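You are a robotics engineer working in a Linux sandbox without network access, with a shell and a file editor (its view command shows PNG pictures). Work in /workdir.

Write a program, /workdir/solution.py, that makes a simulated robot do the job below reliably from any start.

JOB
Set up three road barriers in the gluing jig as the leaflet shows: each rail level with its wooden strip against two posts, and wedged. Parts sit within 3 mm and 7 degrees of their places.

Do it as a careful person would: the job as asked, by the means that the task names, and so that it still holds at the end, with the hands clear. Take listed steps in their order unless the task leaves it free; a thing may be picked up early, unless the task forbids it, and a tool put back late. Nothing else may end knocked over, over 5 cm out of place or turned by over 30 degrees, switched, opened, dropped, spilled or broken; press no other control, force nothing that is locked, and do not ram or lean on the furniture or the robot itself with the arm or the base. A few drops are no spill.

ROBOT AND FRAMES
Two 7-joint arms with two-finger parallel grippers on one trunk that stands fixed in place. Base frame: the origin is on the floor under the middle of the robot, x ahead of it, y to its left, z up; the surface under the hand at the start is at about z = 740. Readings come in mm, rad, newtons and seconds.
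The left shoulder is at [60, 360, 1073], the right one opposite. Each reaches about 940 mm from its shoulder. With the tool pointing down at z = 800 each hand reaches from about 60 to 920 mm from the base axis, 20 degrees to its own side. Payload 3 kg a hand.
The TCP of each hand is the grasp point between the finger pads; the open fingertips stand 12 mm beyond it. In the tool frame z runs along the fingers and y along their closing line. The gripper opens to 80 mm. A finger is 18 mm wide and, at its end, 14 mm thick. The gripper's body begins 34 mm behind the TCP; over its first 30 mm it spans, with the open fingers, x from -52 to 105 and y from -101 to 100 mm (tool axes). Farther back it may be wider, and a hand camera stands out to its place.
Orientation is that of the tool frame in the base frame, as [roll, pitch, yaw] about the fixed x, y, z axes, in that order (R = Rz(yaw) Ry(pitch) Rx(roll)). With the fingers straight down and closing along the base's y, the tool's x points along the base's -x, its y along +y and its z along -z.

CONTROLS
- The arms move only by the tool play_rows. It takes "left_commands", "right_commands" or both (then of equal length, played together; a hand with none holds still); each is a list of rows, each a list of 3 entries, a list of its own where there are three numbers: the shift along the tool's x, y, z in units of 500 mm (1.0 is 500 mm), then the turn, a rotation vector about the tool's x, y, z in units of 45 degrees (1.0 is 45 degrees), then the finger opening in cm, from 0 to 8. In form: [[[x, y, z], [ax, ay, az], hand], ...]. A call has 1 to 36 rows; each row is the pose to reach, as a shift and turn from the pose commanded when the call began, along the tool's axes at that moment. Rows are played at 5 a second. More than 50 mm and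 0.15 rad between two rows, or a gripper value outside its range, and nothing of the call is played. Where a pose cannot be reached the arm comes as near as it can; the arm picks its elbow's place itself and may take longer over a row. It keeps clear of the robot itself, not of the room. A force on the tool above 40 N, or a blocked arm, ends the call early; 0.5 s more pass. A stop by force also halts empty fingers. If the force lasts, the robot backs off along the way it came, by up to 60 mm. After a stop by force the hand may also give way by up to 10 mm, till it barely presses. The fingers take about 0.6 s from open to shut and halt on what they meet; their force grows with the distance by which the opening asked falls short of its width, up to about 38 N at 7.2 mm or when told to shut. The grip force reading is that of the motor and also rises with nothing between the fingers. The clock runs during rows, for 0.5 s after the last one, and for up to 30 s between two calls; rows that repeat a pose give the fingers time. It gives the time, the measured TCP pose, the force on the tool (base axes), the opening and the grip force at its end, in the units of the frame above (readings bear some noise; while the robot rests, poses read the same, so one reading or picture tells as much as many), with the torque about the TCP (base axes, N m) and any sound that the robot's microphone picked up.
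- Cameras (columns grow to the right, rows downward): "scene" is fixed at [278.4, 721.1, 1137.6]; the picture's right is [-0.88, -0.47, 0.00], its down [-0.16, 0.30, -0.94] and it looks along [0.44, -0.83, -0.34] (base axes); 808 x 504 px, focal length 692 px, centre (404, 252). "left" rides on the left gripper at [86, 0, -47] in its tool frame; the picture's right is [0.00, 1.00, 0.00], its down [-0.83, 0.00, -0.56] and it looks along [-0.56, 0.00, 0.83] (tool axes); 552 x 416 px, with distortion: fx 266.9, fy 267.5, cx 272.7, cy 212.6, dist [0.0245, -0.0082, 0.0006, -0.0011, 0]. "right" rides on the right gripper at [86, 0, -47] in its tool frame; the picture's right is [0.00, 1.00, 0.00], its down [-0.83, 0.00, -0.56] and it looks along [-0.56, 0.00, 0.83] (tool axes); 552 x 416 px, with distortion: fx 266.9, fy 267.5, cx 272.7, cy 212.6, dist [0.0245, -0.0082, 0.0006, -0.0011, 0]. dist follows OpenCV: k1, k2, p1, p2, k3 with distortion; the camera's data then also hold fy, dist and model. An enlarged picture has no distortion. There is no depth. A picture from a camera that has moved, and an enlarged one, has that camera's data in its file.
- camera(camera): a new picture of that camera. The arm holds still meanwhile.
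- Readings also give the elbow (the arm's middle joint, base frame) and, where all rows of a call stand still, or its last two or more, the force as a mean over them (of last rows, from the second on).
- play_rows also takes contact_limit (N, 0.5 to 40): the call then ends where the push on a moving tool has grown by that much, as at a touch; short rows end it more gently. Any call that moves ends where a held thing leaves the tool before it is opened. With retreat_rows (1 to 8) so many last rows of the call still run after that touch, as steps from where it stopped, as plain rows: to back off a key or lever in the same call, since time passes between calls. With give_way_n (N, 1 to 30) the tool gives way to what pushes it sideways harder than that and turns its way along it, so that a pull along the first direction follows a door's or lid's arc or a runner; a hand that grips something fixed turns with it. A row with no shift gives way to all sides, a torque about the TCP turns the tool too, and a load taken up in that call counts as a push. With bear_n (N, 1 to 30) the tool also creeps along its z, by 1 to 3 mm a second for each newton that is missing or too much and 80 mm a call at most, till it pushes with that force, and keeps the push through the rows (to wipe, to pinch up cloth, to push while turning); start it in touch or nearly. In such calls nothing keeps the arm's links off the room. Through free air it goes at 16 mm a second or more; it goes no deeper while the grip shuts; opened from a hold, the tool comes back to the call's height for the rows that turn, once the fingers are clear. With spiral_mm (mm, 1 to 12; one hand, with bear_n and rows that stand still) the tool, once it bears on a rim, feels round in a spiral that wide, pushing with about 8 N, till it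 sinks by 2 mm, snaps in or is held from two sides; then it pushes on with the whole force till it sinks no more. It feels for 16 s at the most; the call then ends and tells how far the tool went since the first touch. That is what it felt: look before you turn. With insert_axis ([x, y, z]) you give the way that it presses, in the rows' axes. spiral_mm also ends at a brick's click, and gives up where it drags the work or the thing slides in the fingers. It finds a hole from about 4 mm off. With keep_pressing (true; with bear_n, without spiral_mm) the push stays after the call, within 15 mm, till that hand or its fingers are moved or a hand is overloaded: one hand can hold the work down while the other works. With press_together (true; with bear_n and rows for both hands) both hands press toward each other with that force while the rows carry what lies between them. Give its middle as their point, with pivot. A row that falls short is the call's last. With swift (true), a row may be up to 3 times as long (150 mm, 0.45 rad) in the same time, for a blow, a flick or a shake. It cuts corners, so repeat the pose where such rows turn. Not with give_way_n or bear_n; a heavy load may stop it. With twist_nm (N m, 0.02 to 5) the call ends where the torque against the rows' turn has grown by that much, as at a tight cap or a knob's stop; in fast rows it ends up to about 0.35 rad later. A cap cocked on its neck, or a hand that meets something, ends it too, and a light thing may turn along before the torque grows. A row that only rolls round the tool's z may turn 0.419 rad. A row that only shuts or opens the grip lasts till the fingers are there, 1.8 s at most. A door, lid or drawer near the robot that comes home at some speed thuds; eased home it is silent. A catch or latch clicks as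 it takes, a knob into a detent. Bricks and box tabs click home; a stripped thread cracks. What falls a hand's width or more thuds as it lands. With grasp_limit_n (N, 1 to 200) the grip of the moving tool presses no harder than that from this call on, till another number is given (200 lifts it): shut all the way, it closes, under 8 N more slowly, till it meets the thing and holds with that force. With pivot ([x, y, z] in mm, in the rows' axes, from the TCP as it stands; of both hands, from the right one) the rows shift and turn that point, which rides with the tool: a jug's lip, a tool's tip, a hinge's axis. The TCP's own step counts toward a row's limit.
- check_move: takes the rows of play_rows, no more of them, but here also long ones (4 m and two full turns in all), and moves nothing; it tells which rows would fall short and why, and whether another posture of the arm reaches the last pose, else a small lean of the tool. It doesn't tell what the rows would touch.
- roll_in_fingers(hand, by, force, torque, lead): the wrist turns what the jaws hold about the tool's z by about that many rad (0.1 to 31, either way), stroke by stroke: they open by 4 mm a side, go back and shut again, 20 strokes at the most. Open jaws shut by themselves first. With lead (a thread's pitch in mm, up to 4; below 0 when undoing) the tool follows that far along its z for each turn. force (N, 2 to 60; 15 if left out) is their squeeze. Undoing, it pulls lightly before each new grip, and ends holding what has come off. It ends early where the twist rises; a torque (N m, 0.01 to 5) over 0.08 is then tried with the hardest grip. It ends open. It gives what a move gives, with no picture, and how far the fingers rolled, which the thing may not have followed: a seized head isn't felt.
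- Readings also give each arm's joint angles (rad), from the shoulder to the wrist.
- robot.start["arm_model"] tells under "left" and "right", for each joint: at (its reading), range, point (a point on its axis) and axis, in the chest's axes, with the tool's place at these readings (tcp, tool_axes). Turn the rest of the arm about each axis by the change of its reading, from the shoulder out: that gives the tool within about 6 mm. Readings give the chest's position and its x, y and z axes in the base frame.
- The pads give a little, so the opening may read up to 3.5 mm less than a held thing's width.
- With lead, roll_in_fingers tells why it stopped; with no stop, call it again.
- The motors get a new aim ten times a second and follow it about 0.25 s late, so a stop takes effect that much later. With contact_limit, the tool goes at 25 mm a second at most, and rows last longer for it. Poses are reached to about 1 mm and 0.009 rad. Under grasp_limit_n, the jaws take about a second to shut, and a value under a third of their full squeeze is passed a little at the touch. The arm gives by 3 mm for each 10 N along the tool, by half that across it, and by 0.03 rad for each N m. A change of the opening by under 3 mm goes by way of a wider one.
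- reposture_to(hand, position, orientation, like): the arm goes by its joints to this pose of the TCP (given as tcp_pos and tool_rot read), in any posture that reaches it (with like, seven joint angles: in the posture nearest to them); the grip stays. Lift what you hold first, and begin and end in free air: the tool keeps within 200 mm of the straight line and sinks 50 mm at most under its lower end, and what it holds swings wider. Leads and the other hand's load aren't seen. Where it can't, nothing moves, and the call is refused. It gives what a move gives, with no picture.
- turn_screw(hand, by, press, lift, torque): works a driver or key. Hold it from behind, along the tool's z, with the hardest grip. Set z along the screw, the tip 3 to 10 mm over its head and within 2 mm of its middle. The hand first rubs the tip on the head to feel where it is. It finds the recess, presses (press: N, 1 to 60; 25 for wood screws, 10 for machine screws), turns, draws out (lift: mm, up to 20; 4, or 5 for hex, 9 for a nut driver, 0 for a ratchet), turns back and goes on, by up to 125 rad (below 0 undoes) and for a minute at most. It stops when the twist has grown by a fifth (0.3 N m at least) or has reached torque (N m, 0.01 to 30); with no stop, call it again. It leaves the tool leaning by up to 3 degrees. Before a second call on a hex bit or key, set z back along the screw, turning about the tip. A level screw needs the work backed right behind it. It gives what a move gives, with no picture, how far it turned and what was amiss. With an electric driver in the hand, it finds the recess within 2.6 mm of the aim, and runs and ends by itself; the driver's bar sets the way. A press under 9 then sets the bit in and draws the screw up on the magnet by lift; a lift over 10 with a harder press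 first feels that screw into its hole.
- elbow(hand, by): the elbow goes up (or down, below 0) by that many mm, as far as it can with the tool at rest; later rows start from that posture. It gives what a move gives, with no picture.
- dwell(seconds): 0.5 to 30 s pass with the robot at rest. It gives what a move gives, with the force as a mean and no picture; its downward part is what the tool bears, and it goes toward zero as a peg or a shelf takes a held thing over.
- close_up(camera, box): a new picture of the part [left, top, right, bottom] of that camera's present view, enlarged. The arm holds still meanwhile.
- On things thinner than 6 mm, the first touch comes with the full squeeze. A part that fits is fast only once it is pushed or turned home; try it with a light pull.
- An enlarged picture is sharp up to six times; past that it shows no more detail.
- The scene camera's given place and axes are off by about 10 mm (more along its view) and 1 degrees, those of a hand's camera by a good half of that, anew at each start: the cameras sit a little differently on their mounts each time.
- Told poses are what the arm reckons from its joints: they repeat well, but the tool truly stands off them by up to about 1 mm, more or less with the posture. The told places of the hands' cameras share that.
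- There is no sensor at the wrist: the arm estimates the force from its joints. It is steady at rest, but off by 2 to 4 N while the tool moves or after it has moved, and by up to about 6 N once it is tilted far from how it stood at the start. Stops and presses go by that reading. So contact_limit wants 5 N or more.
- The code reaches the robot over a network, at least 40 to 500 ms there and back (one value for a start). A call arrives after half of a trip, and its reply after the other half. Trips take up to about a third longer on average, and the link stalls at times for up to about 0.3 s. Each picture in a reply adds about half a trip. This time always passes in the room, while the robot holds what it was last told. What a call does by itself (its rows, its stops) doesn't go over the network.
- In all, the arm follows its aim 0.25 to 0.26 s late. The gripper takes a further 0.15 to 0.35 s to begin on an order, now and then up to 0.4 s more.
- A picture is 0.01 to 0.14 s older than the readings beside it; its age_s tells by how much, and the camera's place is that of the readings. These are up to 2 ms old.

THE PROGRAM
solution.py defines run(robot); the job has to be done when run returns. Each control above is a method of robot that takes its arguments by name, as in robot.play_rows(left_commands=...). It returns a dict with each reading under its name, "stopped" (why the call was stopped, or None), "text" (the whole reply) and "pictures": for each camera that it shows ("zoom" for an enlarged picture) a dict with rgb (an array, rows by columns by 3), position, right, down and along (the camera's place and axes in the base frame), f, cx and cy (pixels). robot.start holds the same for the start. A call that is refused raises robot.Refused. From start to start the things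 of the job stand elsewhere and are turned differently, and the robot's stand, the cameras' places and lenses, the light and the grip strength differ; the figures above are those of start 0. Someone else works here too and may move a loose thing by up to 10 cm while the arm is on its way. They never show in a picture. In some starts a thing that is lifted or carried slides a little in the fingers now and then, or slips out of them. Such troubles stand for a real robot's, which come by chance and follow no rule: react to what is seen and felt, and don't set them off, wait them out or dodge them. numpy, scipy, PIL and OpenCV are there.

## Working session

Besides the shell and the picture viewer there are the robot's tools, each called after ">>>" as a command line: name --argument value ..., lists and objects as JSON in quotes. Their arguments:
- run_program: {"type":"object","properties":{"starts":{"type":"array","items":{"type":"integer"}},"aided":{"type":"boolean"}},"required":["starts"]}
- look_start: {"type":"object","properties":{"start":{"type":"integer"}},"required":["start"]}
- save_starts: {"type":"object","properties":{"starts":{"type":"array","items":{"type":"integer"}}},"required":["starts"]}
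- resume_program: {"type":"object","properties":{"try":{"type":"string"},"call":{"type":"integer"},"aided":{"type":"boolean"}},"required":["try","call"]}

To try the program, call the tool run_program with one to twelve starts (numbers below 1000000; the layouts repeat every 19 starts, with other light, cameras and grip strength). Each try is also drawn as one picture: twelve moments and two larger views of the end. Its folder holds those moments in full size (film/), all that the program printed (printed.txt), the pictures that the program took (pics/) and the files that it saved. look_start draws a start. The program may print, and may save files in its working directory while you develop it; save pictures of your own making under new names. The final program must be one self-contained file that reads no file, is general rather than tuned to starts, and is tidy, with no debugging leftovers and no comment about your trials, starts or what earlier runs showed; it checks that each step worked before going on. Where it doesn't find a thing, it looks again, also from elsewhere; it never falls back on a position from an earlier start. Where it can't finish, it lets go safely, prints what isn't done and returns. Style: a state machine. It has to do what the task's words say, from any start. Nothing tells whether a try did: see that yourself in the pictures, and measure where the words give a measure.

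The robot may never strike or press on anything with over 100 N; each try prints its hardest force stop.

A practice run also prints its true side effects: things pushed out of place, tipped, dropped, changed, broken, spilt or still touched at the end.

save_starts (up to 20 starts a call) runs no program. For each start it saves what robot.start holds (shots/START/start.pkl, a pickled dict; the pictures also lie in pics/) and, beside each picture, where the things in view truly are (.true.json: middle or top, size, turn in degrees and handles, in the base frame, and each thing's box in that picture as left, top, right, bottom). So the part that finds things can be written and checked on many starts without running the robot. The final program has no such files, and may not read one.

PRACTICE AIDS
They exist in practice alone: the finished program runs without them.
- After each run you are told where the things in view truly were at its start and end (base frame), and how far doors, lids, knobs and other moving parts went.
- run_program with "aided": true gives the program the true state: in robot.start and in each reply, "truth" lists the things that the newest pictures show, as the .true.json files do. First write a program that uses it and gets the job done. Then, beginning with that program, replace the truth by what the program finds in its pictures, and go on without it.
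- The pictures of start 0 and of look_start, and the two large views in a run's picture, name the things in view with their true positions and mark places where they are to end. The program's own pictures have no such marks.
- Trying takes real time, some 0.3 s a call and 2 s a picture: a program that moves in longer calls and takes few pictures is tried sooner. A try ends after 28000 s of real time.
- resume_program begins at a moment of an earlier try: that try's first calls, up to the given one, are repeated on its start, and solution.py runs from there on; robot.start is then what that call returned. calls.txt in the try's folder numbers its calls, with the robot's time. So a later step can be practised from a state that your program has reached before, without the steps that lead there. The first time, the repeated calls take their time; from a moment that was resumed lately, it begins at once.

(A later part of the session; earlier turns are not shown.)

```bash
cd /workdir; sed -n 1,420p src/h_job.py
```

```text
# ---------------------------------------------------------------- the state machine

STEADY = np.diag([0.4, 0.4, 0.4, 3e4, 3e4, 3e4])
# The way into each place as (x, z) offsets in the jig's frame: two stops to look, then the last stretch.
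WAYS_IN = {"post": [(0, 36), (0, 10), (0, -1.5)],
           "rail": [(-1.2, 40), (-1.2, 20), (-1.0, 12), (0, 6), (0, -1.5)],
           "wedge": [(-1.8, 44), (-1.2, 26), (-1.0, 14), (-0.4, -2.5)]}
MOST_TROUBLES, MOST_MOVES = 30, 70


class Job:
    """Each state is a method that returns the next state."""

    def __init__(self, robot):
        self.bench = Bench()
        self.rig = Rig(robot, self.bench)
        self.wide_views, self.set_downs, self.calibrated = [], [], False
        self.plan = self.hand = self.load = self.last_seen = self.attempt = None
        self.fix, self.troubles, self.moves = np.eye(4), 0, 0

    def run(self):
        state = self.calibrate
        while state != self.finish:
            try:
                state = state()
            except Exception as trouble:
                print(f"Trouble in {state.__name__}: {trouble}")
                self.troubles += 1
                state = self.recover if self.troubles < MOST_TROUBLES else self.finish
        self.finish()

    # ------------------------------------------------------------ moving

    def parked(self, hand):
        return max(apart(self.rig.aims[hand], PARKS[hand])) < 5

    def space(self, hand):
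        other = OTHER[hand]
        extra = [Thing("berth", PARKS[other], BERTH)] if self.parked(other) else self.rig.gripper(other)
        return Space(self.bench, self.rig.chains[hand], None, extra)

    def go(self, hand, goal):
        if max(apart(self.rig.aims[hand], goal)) > 1.5:
            load = self.load if hand == self.hand else None
            opening = max(self.rig.width(hand), self.rig.openings[hand])
            self.rig.move(hand, self.space(hand).route(self.rig.aims[hand], goal, opening, load))

    def untwist(self, hand):
        if self.rig.twisted(hand):
            self.go(hand, UNTWIST_AT[hand])
            self.rig.untwist(hand)

    def park(self, hand):
        if not self.parked(hand):
            self.untwist(hand)
            self.go(hand, PARKS[hand])

    def ready(self, hand):
        """Takes the other hand out of the way and puts this arm's joints in order."""
        self.park(OTHER[hand])
        self.untwist(hand)

    def visit(self, hand, station):
        """Brings a hand to a place to look from, or a little short of it; tells whether it could."""
        space = Space(self.bench, self.rig.chains[hand], None, [Thing("berth", PARKS[OTHER[hand]], BERTH)])
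        for tool in (shift(x=-back) @ station for back in (0, 40, 80, 120)):
            if np.isfinite(space.strain(tool)[0]) and min(space.body_gap(tool), space.finger_gap(tool, OPEN)) > 15:
                self.ready(hand)
                self.go(hand, tool)
                return True
        return False

    def carried(self, tool):
        """The tool pose, raised till the held part clears everything on the bench."""
        bottom = self.load.at(tool @ self.load.frame).bottom
        return shift(z=self.bench.table + CARRY_HEIGHTS[self.load.kind] - bottom) @ tool

    def check_grip(self):
        if self.rig.width(self.hand) < 2.0:
            raise Trouble(f"the {self.load.kind} is no longer in the fingers")

    def let_go(self):
        """Opens the fingers a little, draws them off the part and opens them wide."""
        rig, hand = self.rig, self.hand
        width = rig.width(hand) + 1.5
        opening = self.space(hand).crowding(rig.aims[hand], width, (3.2, 1.8))[1]
        self.load = None
        rig.grip(hand, max(opening, width + 2.5))
        if rig.feel(hand, [backed(rig.aims[hand], 30)], 12):
            raise Trouble("the open fingers caught on something")
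        rig.move(hand, rig.line(hand, shift(z=35) @ rig.aims[hand]))
        rig.grip(hand, OPEN)

    # ------------------------------------------------------------ looking

    def register(self, view, others=()):
        """Corrects a view's pose by the jig that it shows; gives the correction, or None."""
        jig, others = self.bench.jig, self.bench.parts + list(others)
        seen, merit = best_fit([jig], [view], (3, 1.5, 0.8), STEADY, others)
        if merit < SURE:
            guesses = sweep("jig", [view], yaws([jig.frame[:3, :3]], (-2, 0, 2)), grid(jig.middle, (18, 18, 0), 1.2), 1)
            seen, merit = best_fit([seen] + guesses[:2], [view], (2, 1.2, 0.8), STEADY, others)
        if merit < 0.45:
            return None
        fix = jig.frame @ inverse(seen.frame)
        view.frame, view.tool = fix @ view.frame, fix @ view.tool
        view.blockers = [thing.at(fix @ thing.frame) for thing in view.blockers[:2]] + view.blockers[2:]
        return fix

    def recheck(self, hand, part):
        """Looks closely at a known part; tells whether it is still there."""
        return self.bench.update(part, self.rig.zoom(hand, part.box, 14))

    def scan(self, hand, thorough=False):
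        """Checks the known things under a hand's camera and makes out new parts."""
        bench, view = self.bench, self.rig.look(hand)
        bench.track(view)
        for part in bench.loose():
            if view.scale(part.middle) > 0.6 and view.open_to(part.skin[::20]).mean() > 0.8:
                self.recheck(hand, part)
        for colour in ("blue", "red", "dark"):
            tried = []
            while len(tried) < 14:
                patch = next((points for points in bench.blobs(view, colour)
                              if all(np.linalg.norm(points.mean(0) - old) > 8 for old in tried)), None)
                if patch is None:
                    break
                tried.append(patch.mean(0))
                length = np.linalg.norm(np.ptp(patch, axis=0))
                kinds = {"blue": ["rail"] * (length > 62).item(), "red": ["wedge"],
                         "dark": ["rail"] * (length > 90).item() + ["post"] * (length < 190).item()}[colour]
                self.make_out(hand, patch, [kind for kind in kinds if kind in bench.missing()], thorough)
        return view

    def make_out(self, hand, patch, kinds, thorough):
        if kinds:
            view = self.rig.zoom(hand, patch, 32)
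            part, merit = better(*(self.bench.recognise(kind, [view], patch, None, thorough) for kind in kinds))
            if merit > LIKELY - 0.1 * thorough and judge(part, [view], self.bench.things())[1] > 0.5:
                part.views, part.doubtful = [view], unclear(part, merit)
                self.bench.parts.append(part)

    def views_around(self, spot, distance, directions):
        """Brings a camera to look at a spot from one direction after another; yields its hand each time."""
        for yaw, pitch in directions:
            for hand in sorted(HANDS, key=lambda hand: -SIDE[hand] * spot[1]):
                if self.visit(hand, camera_aimed(spot, distance, yaw * SIDE[hand], pitch)):
                    yield hand
                    break

    def settle_doubts(self):
        """Looks from two more sides at each doubtful part that is still wanted; keeps those that are borne out."""
        bench = self.bench
        for part in [part for part in bench.parts if part.doubtful]:
            views = []
            if part.kind in bench.missing():
                hands = self.views_around(part.middle, 260, ((-50, 35), (20, 35), (-20, 15), (0, 45)))
                views = [self.rig.zoom(hand, part.box, 25) for hand in itertools.islice(hands, 2)]
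            bench.parts.remove(part)
            if views:
                others = bench.things()
                seen, merit = bench.either_way(bench.refit(part, views, (6, 3, 1.5, 0.8), others), views, others)
                if merit < SURE:
                    seen, merit = better((seen, merit), bench.recognise(part.kind, views, part.skin, None, True))
                if merit > LIKELY and bench.has_room_for(seen):
                    seen.views = views
                    bench.parts.append(seen)

    def measure_load(self, views):
        """Finds how the held part sits in the fingers; the first view is that of its own hand."""
        tool, others = views[0].tool, self.bench.things()
        expected = self.load.at(tool @ self.load.frame)
        axes = np.kron(np.eye(2), tool[:3, :3])
        pinched = axes @ np.diag([0.2, 1.0, 0.2, 6000, 2000, 6000]) @ axes.T

        def tried(guess, reaches):
            thing, merit = best_fit([guess], views, reaches, pinched, others)
            return thing, merit - 0.002 * sum(miss(thing.kind, thing.frame, expected.frame))

        seen, merit = tried(expected, (2.5, 1.2, 0.6))
        if merit < 0.8 or max(miss(seen.kind, seen.frame, expected.frame)) > 2.5:
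            guesses = [seen, fit(expected, views, (8, 6, 4), pinched, others)]
            for angles in np.arange(-17, 18).reshape(7, 5) * (1.2 if expected.kind == "rail" else 3):
                slid = expected.at(turned(expected.frame, about(tool[:3, 1], angles[2]), tool[:3, 3]))
                turns = [about(tool[:3, 1], angle) @ expected.frame[:3, :3] for angle in angles]
                spots = grid(slid.middle, (18, 0, 18), 1.5, tool[:3, :3].T)
                guesses += sweep(slid.kind, views, turns, spots, 1.0, False, 1)
            seen, merit = better(*(tried(guess, (2, 1, 0.6)) for guess in guesses))
        if merit < 0.3:
            raise Trouble(f"the {expected.kind} is not seen in the fingers")
        self.load, self.last_seen = seen.at(inverse(tool) @ seen.frame), seen.middle
        return seen

    def measure_at_jig(self, goal):
        """Measures the held part against the jig; gives its pose."""
        self.check_grip()
        rig, hand = self.rig, self.hand
        held = self.load.at(self.fix @ rig.aims[hand] @ self.load.frame)
        both = np.vstack([held.box, held.at(goal).box])
        views = [rig.zoom(hand, both, 25)]
        fix = self.register(views[0], [held])
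        if fix is None:
            raise Trouble("the jig is not where it was")
        self.fix = fix
        return self.measure_load(views + self.second_view(both, [held]))

    def second_view(self, points, others=()):
        """What the resting hand sees of a spot over the jig, as a list of one view or none."""
        view = self.rig.zoom(OTHER[self.hand], points, 40)
        return [] if self.register(view, others) is None else [view]

    def sight_jaws(self, hand):
        view = self.rig.look(hand)
        jaws = Thing("jaws", view.tool)
        spots = grid(jaws.middle, (16, 16, 28), 2.0, view.frame[:3, :3].T)
        seen = fit(sweep("jaws", [view.without_blockers()], [view.tool[:3, :3]], spots, 1.5)[0], [view],
                   (2.5, 1.5, 1), UNTURNED)
        self.rig.mounts[hand] = inverse(view.told) @ jaws.frame @ inverse(seen.frame) @ view.frame
        views = [self.rig.zoom(hand, carry(jaws.frame, solid.corners), 7).without_blockers()
                 for solid in jaws.shape.solids[::2]]
        seen, merit = best_fit([jaws], views, (1.5, 1, 0.5))
        if merit < 0.3:
            self.rig.mounts[hand] = np.eye(4)
            raise Trouble(f"the {hand} camera does not show its fingers")
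        self.wide_views.append(self.rig.look(hand))
        return [(view, seen) for view in views]

    def sight_jig(self, hand, jig):
        view = self.rig.zoom(hand, jig.box, 15)
        turns = yaws([jig.frame[:3, :3]], (-3, -1.5, 0, 1.5, 3))
        guesses = sweep("jig", [view], turns, grid(jig.middle, (24, 24, 6), 3.0), 2.5, False, 2)
        seen, merit = best_fit(guesses, [view], (4, 2.5, 1.5, 0.8), FREE, self.bench.parts)
        return [(view, seen)] if merit > 0.45 else []

    def look_over_jig(self):
        """Finds anew, from two sides, where the jig stands and which of its places are filled."""
        bench, views = self.bench, []
        for hand in HANDS:
            if self.visit(hand, camera_aimed(bench.jig.middle, 300, -35 * SIDE[hand], 30)):
                views.append(self.rig.zoom(hand, bench.jig.box))
                if best_fit([bench.jig], views[-1:], (3, 1.5, 0.8), STEADY, bench.parts)[1] < 0.45:
                    bench.track(self.rig.look(hand))
                    views[-1] = self.rig.zoom(hand, bench.jig.box)
        bench.slide(bench.jig, fit(bench.jig, views, (4, 2, 1), FLAT, bench.parts).frame)
        views = [view for view in views if self.register(view) is not None]
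        if not views:
            self.calibrated = False
            raise Trouble("the jig is not where it was")
        before, bench.parts = bench.things(), bench.loose()
        for place, (kind, _) in enumerate(PLACES):
            others = [thing for thing in before if bench.place_of(thing) != place]
            part, merit = best_fit([Thing(kind, bench.goal(place))], views, (2, 1, 0.6), STEADY / 10, others)
            if merit > 0.4 and bench.has_room_for(part):
                part.views = views
                bench.parts.append(part)

    # ------------------------------------------------------------ states

    def calibrate(self):
        """Finds the jig, and from it and the fingers how each camera sits on its mount."""
        rig, bench = self.rig, self.bench
        sightings, self.wide_views = [], []
        for hand in HANDS:
            rig.openings[hand] = OPEN
            self.park(hand)
            sightings += self.sight_jaws(hand)
        for ahead in (520, 420, 620):
            for hand in HANDS:
                self.go(hand, camera_station((ahead, 190 * SIDE[hand], bench.table + 350), 0, 26))
                self.wide_views.append(rig.look(hand))
            jig = better(*(bench.find_fixture("jig", [view], (680, -40, bench.table), (200, 260), range(-24, 25, 8), 7)
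                           for view in self.wide_views[-2:]))[0]
            seen = [self.sight_jig(hand, jig) for hand in HANDS]
            if any(seen):
                break
        else:
            raise Trouble("the jig is not in sight")
        sightings += sum(seen, [])
        jig = sightings[-1][1]
        bench.fixtures["jig"] = jig = jig.at(pose(about(EZ, heading(jig.frame[:, 0])),
                                                  (*jig.frame[:2, 3], bench.table)))
        for hand in HANDS:
            side = SIDE[hand]
            for yaw, pitch in ((-10, 42), (-45, 54), (-88, 36), (-60, 18)):
                if self.visit(hand, camera_aimed(jig.middle + (-40, 45 * side, 0), 300, yaw * side, pitch)):
                    sightings += self.sight_jig(hand, jig)
        if any(sum(view.hand == hand for view, _ in sightings) < 4 for hand in HANDS):
            raise Trouble("too few good pictures of the jig")
        rig.mounts, jig.frame = solve_mounts(sightings, jig)
        bench.table = jig.frame[2, 3]
        for view in self.wide_views:
            view.frame = view.told @ rig.mounts[view.hand]
        return self.find_fixtures

    def find_fixtures(self):
        """Finds the two boards, the leaflet and the sample, and sees what the jig holds."""
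        bench = self.bench
        for name, beside, offset, reach, slack in (
                ("post board", "jig", (0, 300, 0), (120, 120), 6), ("rail board", "jig", (0, -300, 0), (120, 120), 6),
                ("leaflet", "jig", (300, 0, 0), (130, 220), 6), ("sample", "rail board", (78, 0, BOARD_TOP), (20, 30), 3)):
            if name not in bench.fixtures:
                for wider in (1, 2.2):
                    thing, merit = bench.find_fixture(
                        name, self.wide_views[2:], carry(bench.fixtures[beside].frame, offset),
                        wider * np.array(reach), range(-30, 31, slack), slack)
                    if merit > 0.45:
                        break
                bench.fixtures[name] = thing
        bench.parts = []
        self.look_over_jig()
        self.calibrated = True
        return self.survey

    def survey(self):
        """Looks over the bench, from more and more places beside the jig, till every part is found."""
        bench = self.bench
        rounds = [((-70, 370), (-200, 200)), ((-20, 170), (-250, 420), (-260, 0)),
                  ((20, 300), (-110, 40), (-120, 520), (-330, 220))]
        for number, spots in enumerate(rounds):
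            for hand, (x, y) in itertools.product(HANDS[::-1], spots):
                eye = bench.jig.frame[:3, 3] + (x, y * SIDE[hand], 330)
                eye[1] = np.clip(eye[1], bench.wall + ELBOW_RADIUS + 25, 520)
                if (number == 0 or bench.missing()) and self.visit(hand, camera_station(eye, 0, 20)):
                    self.wide_views = self.wide_views[-15:] + [self.scan(hand, number == 2)]
            for name, thing in bench.fixtures.items():
                if name != "jig":
                    thing.frame = fit(thing, self.wide_views, (3, 1.5), FLAT, bench.things(thing)).frame
            bench.find_wall(self.wide_views)
            bench.map_cloth(self.wide_views)
            self.settle_doubts()
            if not bench.missing():
                break
        return self.choose

    def search(self):
        """Looks for a lost part around where it was last seen."""
        spot = np.r_[self.last_seen[:2], self.bench.table]
        for number, hand in enumerate(self.views_around(spot, 310, ((0, 22), (-60, 30), (20, 35)))):
            self.scan(hand, number > 0)
            self.settle_doubts()
            if not self.bench.missing():
                return self.choose
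        return self.survey

    def choose(self):
        """Picks the next move, in the leaflet's order: posts, then rails, then wedges."""
        bench, empty = self.bench, self.bench.empty_places()
        self.moves, self.attempt = self.moves + 1, None
        if self.moves > MOST_MOVES:
            return self.finish
        if not empty:
            return self.inspect
        place, kind = empty[0], PLACES[empty[0]][0]
        planners = [Planner(self.rig, bench, part) for part in bench.loose()]
        fitting = [planner for planner in planners if planner.part.kind == kind]
        on_jig = [planner for planner in planners if bench.jig.gaps(planner.part.skin - 6 * EZ).min() < -2]
        self.plan = (cheapest(Planner(self.rig, bench, part).set_aside() for part in bench.covering(place)[-1:])
                     or self.best_plan([planner for planner in on_jig if planner in fitting], place)
                     or cheapest(planner.set_aside() for planner in on_jig)
                     or self.best_plan(fitting, place)
                     or self.make_room(planners, fitting))
        if self.plan is None:
            bench.parts = [part for part in bench.parts if bench.place_of(part) is not None]
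            bench.cloth_give += 20
            self.last_seen, self.troubles = None, self.troubles + MOST_TROUBLES // 4
            raise Trouble(f"no {kind} can be brought to its place")
        return self.fetch

    def best_plan(self, planners, place):
        plan = cheapest(planner.direct(place) for planner in planners)
        for way, worth in ((Planner.handed_over, 40), (Planner.relayed, 55 if PLACES[place][0] != "rail" else 150)):
            for planner in sorted(planners, key=lambda planner: tilt(planner.part.frame)):
                if plan is None or plan.cost > worth and not self.was_set_down(planner.part):
                    plan = cheapest([plan, way(planner, place)])
        return plan

    def make_room(self, planners, wanted):
        """Moves a wanted part out of a tight spot, or else the part that stands nearest to one."""
        def crowd(planner):
            return min((other.part.gaps(planner.part.skin).min() for other in wanted), default=np.inf)

        plans = (planner.set_aside() for planner in sorted(planners, key=crowd)
                 if crowd(planner) < 90 and not self.was_set_down(planner.part))
        return next(filter(None, plans), None)

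    def was_set_down(self, part):
        return any(kind == part.kind and np.linalg.norm(part.middle - middle) < 8 for kind, middle in self.set_downs)

    def fetch(self):
        """Looks at the chosen part once more from above it, grips it and lifts it."""
        rig, plan = self.rig, self.plan
        hand, part, grip = plan.hand, plan.part, plan.grip
        self.hand, self.last_seen, self.fix, planned = hand, part.middle, np.eye(4), part.frame
        self.ready(hand)
        self.attempt = part.frame @ grip.frame
        edge_on = part.kind == "rail" and grip.firm
        self.go(hand, shift(*-28 * edge_on * part.frame[:2, 0]) @ backed(self.attempt))
        if not self.recheck(hand, part) or part.doubtful:
            self.bench.failures.append(self.attempt)
            return self.search
        twins = alike(part.kind, part.frame)
        if part.kind == "wedge" and tilt(planned) > 30:
            twins.append(part.frame @ WEDGE_FLIP)
        part.frame = min(twins, key=lambda twin: apart(twin, planned)[1])
        if max(miss(part.kind, part.frame, planned)) > 3.5:
            return self.choose
        tool = part.frame @ grip.frame
        rig.grip(hand, plan.opening)
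        by_the_tips = part.kind == "rail" and not grip.firm
        touched = rig.feel(hand, [backed(tool, 55), backed(tool, -3.0 * by_the_tips)], 6.5)
        if touched and (inverse(tool) @ rig.aims[hand])[2, 3] < -2.5:
            raise Trouble(f"the fingers met something above the {part.kind}")
        rig.shut(hand)
        if not -4.5 < rig.width(hand) - grip.width < 2.5:
            raise Trouble(f"the fingers did not close on the {part.kind}")
        self.bench.parts.remove(part)
        self.load = part.at(inverse(rig.aims[hand]) @ part.frame)
        self.load.frame[1, 3] = inverse(grip.frame)[1, 3]
        if rig.feel(hand, [shift(z=26) @ rig.aims[hand]], 12):
            raise Trouble(f"the {part.kind} did not come free")
```

```bash
cd /workdir; sed -n 421,609p src/h_job.py
```

```text
        rig.move(hand, rig.line(hand, self.carried(rig.aims[hand])))
        self.check_grip()
        return self.hand_over if plan.taker else self.set_down if plan.place is None else self.set_in

    def hand_over(self):
        """Holds the rail out; the other hand takes it by its faces."""
        rig, giver, taker, grip = self.rig, self.hand, OTHER[self.hand], self.plan.taker
        self.go(giver, Planner(rig, self.bench, self.load).meeting(giver, self.plan.grip.frame, grip))
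        for hands in ([giver], [giver, taker]):
            self.check_grip()
            box = carry(rig.aims[giver], self.load.box)
            rail = self.measure_load([rig.zoom(hand, box) for hand in hands])
            between = inverse(rig.aims[giver]) @ rail.frame @ grip.frame
            crowding = 5 - GRIPPER.gaps(carry(between, GRIPPER.skin)).min()
            if crowding > 22:
                raise Trouble("the rail has slid too far to be handed over")
            tool = rail.frame @ shift(y=np.sign(grip.frame[1, 0]) * max(crowding, 0)) @ grip.frame
            if taker not in hands:
                self.go(taker, tool @ shift(60, 0, -45))
                rig.move(taker, rig.line(taker, tool @ shift(10, 0, -35)))
        rig.grip(taker, 24)
        if rig.feel(taker, [backed(tool, 28), tool], 8):
            raise Trouble("the taking hand met something")
        rig.shut(taker)
        if not 2.0 < rig.width(taker) < 10:
            raise Trouble("the taking hand missed the rail")
        self.hand, self.load = taker, rail.at(inverse(tool) @ rail.frame)
        rig.grip(giver, 40)
        rig.move(giver, rig.line(giver, rig.aims[giver] @ shift(5, 0, -25)))
        rig.openings[giver] = OPEN
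        rig.move(giver, rig.line(giver, rig.aims[giver] @ shift(110, 0, -30)))
        self.park(giver)
        return self.set_in

    def set_down(self):
        """Puts the held part on the table and looks how it has come to rest."""
        rig, hand, goal = self.rig, self.hand, self.plan.goal
        self.attempt = goal @ inverse(self.load.frame)
        self.go(hand, self.carried(self.attempt))
        for height in (12, -5):
            self.check_grip()
            box = carry(rig.aims[hand], self.load.box)
            self.measure_load([rig.zoom(hand, box, 14)] + self.second_view(np.vstack([box, self.bench.jig.box])))
            tool = goal @ inverse(self.load.frame)
            if rig.feel(hand, [shift(z=z) @ tool for z in (height + 15, height)], 5.5):
                break
        part = self.load.at(rig.aims[hand] @ self.load.frame)
        self.let_go()
        self.bench.parts.append(part)
        self.set_downs.append((part.kind, part.middle))
        return self.choose if self.recheck(hand, part) and not part.doubtful else self.search

    def set_in(self):
        """Lines the held part up with its place by sight and lowers it in by touch."""
        rig, hand, goal, kind = self.rig, self.hand, self.plan.goal, self.load.kind
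        offsets = [shift(*self.bench.jig.frame[:3, :3] @ (x, 0, z)) for x, z in WAYS_IN[kind]]

        def tool(offset):
            return inverse(self.fix) @ offset @ goal @ inverse(self.load.frame)

        self.attempt = tool(np.eye(4))
        self.go(hand, self.carried(tool(offsets[0])))
        for _ in range(4):
            self.measure_at_jig(goal)
            space, home = self.space(hand), goal @ inverse(self.load.frame)
            if min(space.body_gap(home), space.finger_gap(home, rig.width(hand) + 4)) < -0.5:
                raise Trouble(f"the {kind} has slid too far in the fingers")
            rig.feel(hand, [tool(offset) for offset in offsets[:2]], 7)
            if max(miss(kind, self.measure_at_jig(goal).frame, offsets[1] @ goal)) < 2.5:
                self.press_home([tool(offset) for offset in offsets[1:]], tool(np.eye(4))[2, 3])
                part = self.measure_at_jig(goal)
                if sits_at(part, goal):
                    self.let_go()
                    self.bench.parts.append(part)
                    return self.verify
            rig.feel(hand, [shift(z=tool(offsets[0])[2, 3] - rig.aims[hand][2, 3]) @ rig.aims[hand]], 15)
        raise Trouble(f"the {kind} does not go into its place")

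    def press_home(self, way, height):
        """Lowers the held part; where it sticks on a chamfer above its seat, works it round in a small circle."""
        rig, hand = self.rig, self.hand
        rig.feel(hand, way, 10)
        for radius in (0.7, 1.3):
            if 1.3 < rig.reading(hand)[2, 3] - height < 14:
                pressed = shift(z=rig.reading(hand)[2, 3] - 2.0 - way[-1][2, 3]) @ way[-1]
                rig.play(hand, [shift(*radius * about(EZ, turn)[0]) @ pressed for turn in range(0, 450, 45)])
                rig.feel(hand, [pressed, way[-1]], 10)

    def verify(self):
        """Checks that the part stayed in its place when the fingers left it."""
        bench, part = self.bench, self.bench.parts[-1]
        views = [self.rig.zoom(self.hand, part.box, 30)]
        self.register(views[0])
        views += self.second_view(part.box)
        seen, merit = best_fit([part.at(bench.goal(self.plan.place)), part], views, (2, 1, 0.6), STEADY / 10,
                               bench.things(part))
        part.frame, part.views = seen.frame, views
        if merit < 0.35:
            bench.parts.remove(part)
            raise Trouble(f"the {part.kind} did not stay in its place")
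        same_step = any(PLACES[place][0] == part.kind for place in bench.empty_places())
        nudged = apart(self.fix @ bench.jig.frame, bench.jig.frame)[0] > 2.5
        return self.choose if same_step and part.kind != "rail" and not nudged else self.inspect

    def inspect(self):
        """Checks all that has been set into the jig so far."""
        self.look_over_jig()
        if not self.bench.empty_places():
            return self.finish
        return self.search if self.bench.missing() else self.choose

    def recover(self):
        """Gets the hands free and clear, then goes on from what can be seen."""
        rig = self.rig
        if self.load and rig.width(self.hand) < 2.0:
            self.load, self.last_seen = None, rig.aims[self.hand][:3, 3]
        elif self.attempt is not None:
            self.bench.failures.append(self.attempt)
        self.attempt = None
        self.withdraw()
        if self.load:
            return self.unload if self.plan is None or self.plan.place is None else self.put_away
        return self.take_stock

    def take_stock(self):
        """After a trouble, looks at the jig and at the spot where it happened."""
        if not self.calibrated:
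            return self.calibrate
        self.look_over_jig()
        return self.survey if self.last_seen is None else self.search

    def withdraw(self):
        rig = self.rig
        for hand in sorted(HANDS, key=lambda hand: hand == self.hand):
            empty = not (self.load and hand == self.hand)
            if empty and rig.openings[hand] == 0:
                rig.grip(hand, rig.width(hand) + 8)
            with suppress(Trouble):
                if empty and apart(*rig.aims.values())[0] < 150:
                    rig.feel(hand, [backed(rig.aims[hand], 30), rig.aims[hand] @ shift(110, 0, -50)], 15)
                elif empty and rig.aims[hand][2, 3] < self.bench.table + 80:
                    rig.feel(hand, [backed(rig.aims[hand], 30)], 15)
            with suppress(Trouble):
                rise = self.bench.table + 160 - rig.aims[hand][2, 3]
                if rise > 3:
                    rig.feel(hand, [shift(z=rise) @ rig.aims[hand]], 15)
            if empty and rig.openings[hand] < OPEN:
                rig.grip(hand, OPEN)

    def put_away(self):
        """Plans to leave the held part on the table, so that it can be gripped afresh."""
        self.ready(self.hand)
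        grip = Grip(inverse(self.load.frame), self.rig.width(self.hand), 0, False)
        planner = Planner(self.rig, self.bench, self.load)
        self.plan = planner.onto_table({self.hand: [(0, grip, 0)]}, planner.resting_turns())
        if self.plan is None:
            return self.unload
        self.set_down()
        return self.take_stock

    def unload(self):
        """Lowers whatever the fingers hold onto a bare spot of the table, by touch alone."""
        if self.load:
            self.ready(self.hand)
            self.last_seen = Planner(self.rig, self.bench, self.load).table_spots()[0]
            tool = tool_pose(self.last_seen + FINGERTIP * EZ, -45 * SIDE[self.hand])
            self.go(self.hand, shift(z=150) @ tool)
            self.rig.feel(self.hand, [tool], 6)
            self.let_go()
        return self.take_stock

    def finish(self):
        """Lets go of what is still held, takes the hands clear and tells what is not done."""
        for step in (self.withdraw, self.unload, lambda: self.park("left"), lambda: self.park("right")):
            try:
                step()
            except Exception as trouble:
                print(f"Trouble while taking the hands clear: {trouble}")
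        empty = self.bench.empty_places() if self.calibrated else range(len(PLACES))
        for kind in NEEDED:
            count = sum(PLACES[place][0] == kind for place in empty)
            if count:
                print(f"Not done: {count} of {NEEDED[kind]} {kind}s are not in place.")
        if not empty:
            print("All three barriers are set up and wedged.")


def run(robot):
    Job(robot).run()
```

```bash
cd /workdir; cat src/d_arms.py src/e_rig.py
```

```text
# ---------------------------------------------------------------- arms

HANDS = ("left", "right")
OTHER = {"left": "right", "right": "left"}
SIDE = {"left": 1, "right": -1}
DOWN = np.diag([-1.0, 1.0, -1.0])
OPEN, ELBOW_RADIUS = 80.0, 130.0


class Trouble(Exception):
    """A step did not work out; the state machine looks again and goes on from what it sees."""


def tool_pose(at, yaw=0.0, lean=(0, 0, 0)):
    """Fingers down, turned by yaw, then leant by a level rotation vector (degrees)."""
    return pose(spin(np.radians(lean)) @ about(EZ, yaw) @ DOWN, at)


def lean_and_yaw(tools):
    """The inverse of tool_pose for a stack of poses."""
    x, z = tools[:, :3, 0], tools[:, :3, 2]
    lean = unit(cross(-EZ, z)) * np.arccos(np.clip(-z[:, 2:], -1, 1))
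    level = Rotation.from_rotvec(-lean).apply(np.array(x))
    return np.degrees(lean), np.degrees(np.arctan2(-level[:, 1], -level[:, 0]))


class Chain:
    """The kinematics of one arm with its elbow up."""

    RESERVE = np.array([0.15, 0.15, 0.0, 0.2, 0.2, 0.2, 0.3])
    LEAST_ELBOW_BEND, LEAST_WRIST_BEND = 0.72, -0.4

    def __init__(self, model, chest, side):
        self.side = side
        self.rest = np.array(model["at"])
        self.points = np.array(model["point"]) + chest
        self.axes = unit(np.array(model["axis"]))
        self.tool = pose(np.array(model["tool_axes"]).T, np.array(model["tcp"]) + chest)
        self.low, self.high = np.array(model["range"]).T + [self.RESERVE, -self.RESERVE]
        self.low[3], self.low[5] = self.LEAST_ELBOW_BEND, self.LEAST_WRIST_BEND

    def bearing(self, tools):
        return heading((tools[:, :3, 3] - self.points[0]).T)

    def unwound(self, tools):
        """Lean and yaw, with the yaw taken on the turn that the last joint can make."""
        lean, yaw = lean_and_yaw(tools)
        middle = self.bearing(tools) + self.side * np.degrees(self.low[6] + self.high[6]) / 2
        return lean, middle + (yaw - middle + 180) % 360 - 180

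    def forward(self, joints):
        count = len(joints)
        rot, at = np.tile(np.eye(3), (count, 1, 1)), np.zeros((count, 3))
        points, axes = np.zeros((2, count, 7, 3))
        for k, (point, axis) in enumerate(zip(self.points, self.axes)):
            points[:, k], axes[:, k] = rot @ point + at, rot @ axis
            angle = (joints[:, k] - self.rest[k])[:, None, None]
            skew = cross(np.eye(3), axis)
            rot = rot @ (np.eye(3) + np.sin(angle) * skew + (1 - np.cos(angle)) * (skew @ skew))
            at = points[:, k] - rot @ point
        return rot @ self.tool[:3, :3], rot @ self.tool[:3, 3] + at, points, axes

    def solve(self, tools):
        """For a stack of tool poses: the joint angles, and which poses are well in reach."""
        tools = np.asarray(tools).reshape(-1, 4, 4)
        bearing = self.bearing(tools)
        joints = np.tile([0.0, 0.6, 0.0, 1.8, 0.0, 1.0, 0.0], (len(tools), 1))
        joints[:, 0] = -self.side * np.radians(bearing)
        joints[:, 6] = self.side * np.radians(self.unwound(tools)[1] - bearing)
        for _ in range(22):
            rot, at, points, axes = self.forward(joints)
            error = np.hstack([(tools[:, :3, 3] - at) / 400,
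                               cross(rot.transpose(0, 2, 1), tools[:, :3, :3].transpose(0, 2, 1)).sum(1) / 2])
            jacobian = np.concatenate([cross(axes, at[:, None] - points) / 400, axes], axis=2)
            jacobian[:, 2] = 0
            normal = jacobian @ jacobian.transpose(0, 2, 1) + 1e-3 * np.eye(7)
            step = np.linalg.solve(normal, jacobian @ error[..., None])[..., 0]
            step /= np.maximum(1, np.abs(step).max(1, keepdims=True) / 0.4)
            joints = np.clip(joints + step, self.low, self.high)
        return joints, np.linalg.norm(error, axis=1) < 2e-3

    def forearm(self, joints):
        """Points along the wrist and forearm, for a stack of postures."""
        points = self.forward(np.atleast_2d(joints))[2]
        shares = np.linspace(0, 1, 7)[None, :, None]
        return np.concatenate([points[:, [4]] * (1 - shares) + points[:, [3]] * shares,
                               points[:, [6]]], axis=1)

    def between(self, start, end, step=40.0, turn=7.0):
        """Evenly spaced poses after start, up to end."""
        lean, yaw = self.unwound(np.array([start, end]))
        swing = np.hypot(yaw[1] - yaw[0], np.linalg.norm(lean[1] - lean[0]))
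        count = int(max(apart(start, end)[0] / step, swing / turn)) + 1
        return [tool_pose(*(a + (b - a) * k / count for a, b in ((start[:3, 3], end[:3, 3]), yaw, lean)))
                for k in range(1, count + 1)]


class Rig:
    """The robot's controls and cameras, in terms of poses."""

    CAMERA = pose(np.array([[0, -0.8269, -0.56235], [1, 0, 0], [0, -0.56235, 0.8269]]), (85.65, 0, -47.75))

    def __init__(self, robot, bench):
        self.robot, self.bench, self.readings = robot, bench, dict(robot.start)
        chest = np.array(robot.start["chest position"])
        self.chains = {hand: Chain(robot.start["arm_model"][hand], chest, SIDE[hand]) for hand in HANDS}
        self.aims = {hand: self.reading(hand) for hand in HANDS}
        self.sureness = {hand: 1 for hand in HANDS}
        self.openings = {hand: OPEN for hand in HANDS}
        self.mounts = {hand: np.eye(4) for hand in HANDS}
        self.casts, self.lenses = {}, {}

    def reading(self, hand):
        return pose(Rotation.from_euler("xyz", self.readings[hand + "_tool_rot"]).as_matrix(),
                    self.readings[hand + "_tcp_pos"])

    def width(self, hand):
        return self.readings[hand + "_grip_width"]

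    def force(self, hand):
        return np.array(self.readings[hand + "_force"])

    def fingers(self, hand, tool):
        return [Thing("finger", tool @ pose(about(EZ, turn)) @ shift(y=self.width(hand) / 2), FINGER)
                for turn in (0, 180)]

    def gripper(self, hand):
        return [Thing("gripper", self.aims[hand], GRIPPER)] + self.fingers(hand, self.aims[hand])

    def _learn(self, hand, tool, weight):
        """Draws the record of the commanded pose toward a reading, unless the tool is being pushed."""
        if np.linalg.norm(self.force(hand)) < 4.5:
            self.sureness[hand] = min(self.sureness[hand] + weight, 6)
            error, share = inverse(self.aims[hand]) @ tool, weight / self.sureness[hand]
            self.aims[hand] = self.aims[hand] @ pose(spin(share * rotvec(error[:3, :3])), share * error[:3, 3])

    def _send(self, hand, path, **options):
        steps = [inverse(self.aims[hand]) @ goal for goal in path]
        rows = [[(step[:3, 3] / 500).tolist(), (np.degrees(rotvec(step[:3, :3])) / 45).tolist(),
                 float(self.openings[hand]) / 10] for step in steps]
        try:
            self.readings.update(self.robot.play_rows(**{hand + "_commands": rows}, **options))
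        except self.robot.Refused as refusal:
            raise Trouble(f"a move was refused: {refusal}")

    def _elbow_room(self, hand):
        return self.readings[hand + "_elbow"][1] - self.bench.wall - ELBOW_RADIUS

    def _safe_count(self, hand, path):
        """How many of these poses can be played before the elbow might reach the wall; a near one is raised first."""
        if self._elbow_room(hand) < 50:
            with suppress(self.robot.Refused):
                self.readings.update(self.robot.elbow(hand=hand, by=150))
        wrists = np.array([carry(tool, -330 * EZ) for tool in [self.aims[hand]] + path[:20]])
        travel = np.linalg.norm((wrists[1:] - wrists[0]) * (1, 1, 0.3), axis=1)
        return max((np.maximum.accumulate(travel) < self._elbow_room(hand) - 10).sum(), 1)

    def play(self, hand, path, **options):
        """Plays a list of poses; tells whether the robot stopped before the end."""
        while path:
            count = self._safe_count(hand, path)
            poses, path = [self.aims[hand]] + path[:count], path[count:]
            self._send(hand, poses[1:], **options)
            tool = self.reading(hand)
            if self.readings["stopped"]:
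                way = [a @ pose(spin(share * rotvec(a[:3, :3].T @ b[:3, :3])), share * (inverse(a) @ b)[:3, 3])
                       for a, b in zip(poses, poses[1:]) for share in np.linspace(0, 1, 40)]
                nearest = min(way, key=lambda frame: sum(apart(frame, tool)))
                self.aims[hand], self.sureness[hand] = nearest if max(apart(nearest, tool)) < 3 else tool, 1
                return True
            shortfall = max(apart(poses[-1], tool)) - 0.45 * np.linalg.norm(self.force(hand))
            self.aims[hand] = poses[-1]
            if shortfall > 3:
                self.aims[hand], self.sureness[hand] = tool, 0
            self._learn(hand, tool, 1)
            if shortfall > 9:
                raise Trouble(f"the {hand} arm fell short of its aim")
        return False

    def line(self, hand, goal, step=25.0):
        return self.chains[hand].between(self.aims[hand], goal, step)

    def move(self, hand, path):
        if self.play(hand, path + path[-1:]):
            raise Trouble(f"the {hand} arm was stopped: {self.readings['stopped']}")

    def feel(self, hand, goals, limit):
        """Goes slowly by way of these poses; tells whether it touched something."""
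        legs = zip([self.aims[hand]] + goals, goals)
        path = [frame for leg in legs for frame in self.chains[hand].between(*leg, 10.0, 3.0)]
        return self.play(hand, path, contact_limit=limit)

    def grip(self, hand, opening):
        self.openings[hand] = min(opening, OPEN)
        self._send(hand, [self.aims[hand]] * 4)

    def shut(self, hand):
        """Closes the fingers softly, then squeezes with their full force."""
        self.openings[hand] = 0
        for limit in (7, 200):
            self._send(hand, [self.aims[hand]] * 4, grasp_limit_n=limit)

    def _view(self, hand, picture):
        tool = camera_pose(picture) @ inverse(self.CAMERA)
        self._learn(hand, tool, 1.5)
        view = View(picture, hand, self.mounts[hand], self.casts[hand],
                    self.fingers(hand, tool) + self.gripper(OTHER[hand]))
        view.tool = tool
        return view

    def look(self, hand):
        picture = self.robot.camera(camera=hand)["pictures"][hand]
        if hand not in self.casts:
            self.casts[hand] = colour_cast(np.asarray(picture["rgb"], np.uint8))
        view = self._view(hand, picture)
        self.lenses[hand] = view.f, view.centre, view.size
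        return view

    def zoom(self, hand, points, margin=10.0):
        """An enlarged picture of these points, with a margin in mm."""
        f, centre, size = self.lenses[hand]
        seen = carry(inverse(self.aims[hand] @ self.CAMERA @ self.mounts[hand]), points)
        depth = np.maximum(seen[:, 2:], 10)
        low = np.clip((centre + f * (seen[:, :2] - margin) / depth).min(0), 0, size)
        high = np.clip((centre + f * (seen[:, :2] + margin) / depth).max(0), 0, size)
        half = size / 2 * max(((high - low) / size).max(), 1 / 6)
        middle = np.clip((low + high) / 2, half, size - half)
        box = np.r_[middle - half, middle + half].round().tolist()
        return self._view(hand, self.robot.close_up(camera=hand, box=box)["pictures"]["zoom"])

    def twisted(self, hand):
        """Whether the arm has wandered from the posture with its elbow straight up."""
        return not -0.35 < self.readings[hand + "_joint angles"][2] < 0.7

    def untwist(self, hand):
        """Brings the arm back to that posture; the hand has to be in free air."""
        tool = self.aims[hand]
        joints, reached = self.chains[hand].solve(tool)
        if reached[0]:
            with suppress(self.robot.Refused):
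                self.readings.update(self.robot.reposture_to(
                    hand=hand, position=tool[:3, 3].tolist(), like=joints[0].tolist(),
                    orientation=Rotation.from_matrix(tool[:3, :3]).as_euler("xyz").tolist()))
                self.aims[hand], self.sureness[hand] = self.reading(hand), 1


def camera_station(eye, yaw, pitch):
    """The tool pose that puts the hand camera at a place, looking pitch degrees ahead of straight down."""
    rot = about(EZ, yaw) @ about(EY, 34.2 - pitch) @ DOWN
    return pose(rot, np.asarray(eye, float) - rot @ Rig.CAMERA[:3, 3])


def camera_aimed(target, distance, yaw, pitch):
    return camera_station(target + distance * about(EZ, yaw) @ about(EY, -pitch) @ EZ, yaw, pitch)


def solve_mounts(sightings, jig):
    """The cameras' true mounts and the jig's pose that agree best with all pictures of jaws and jig."""
    terms = []
    for view, thing in sightings:
        points, normals, weights = measure(thing, view, 0.8)
        errors = ((carry(thing.frame, points) - view.eye) * normals).sum(1)
        weights = weights / (1 + (errors / 0.25) ** 2)
        weights = np.sqrt(weights / max(weights.sum(), 30)) * (4 if thing.kind == "jaws" else 1)
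        terms.append((view, thing.kind, points, normals @ view.frame[:3, :3] * weights[:, None]))

    def unpack(values):
        mounts = {hand: pose(spin(six[3:] / 300), six[:3]) for hand, six in zip(HANDS, values[:12].reshape(2, 6))}
        return mounts, jig.frame @ pose(spin(EZ * values[15] / 100), values[12:15])

    def errors(values):
        mounts, frame = unpack(values)
        return np.concatenate([0.02 * values] + [
            (carry(inverse(view.told @ mounts[view.hand]) @ (frame if kind == "jig" else view.tool), points)
             * normals).sum(1) for view, kind, points, normals in terms])

    return unpack(least_squares(errors, np.zeros(16)).x)
```

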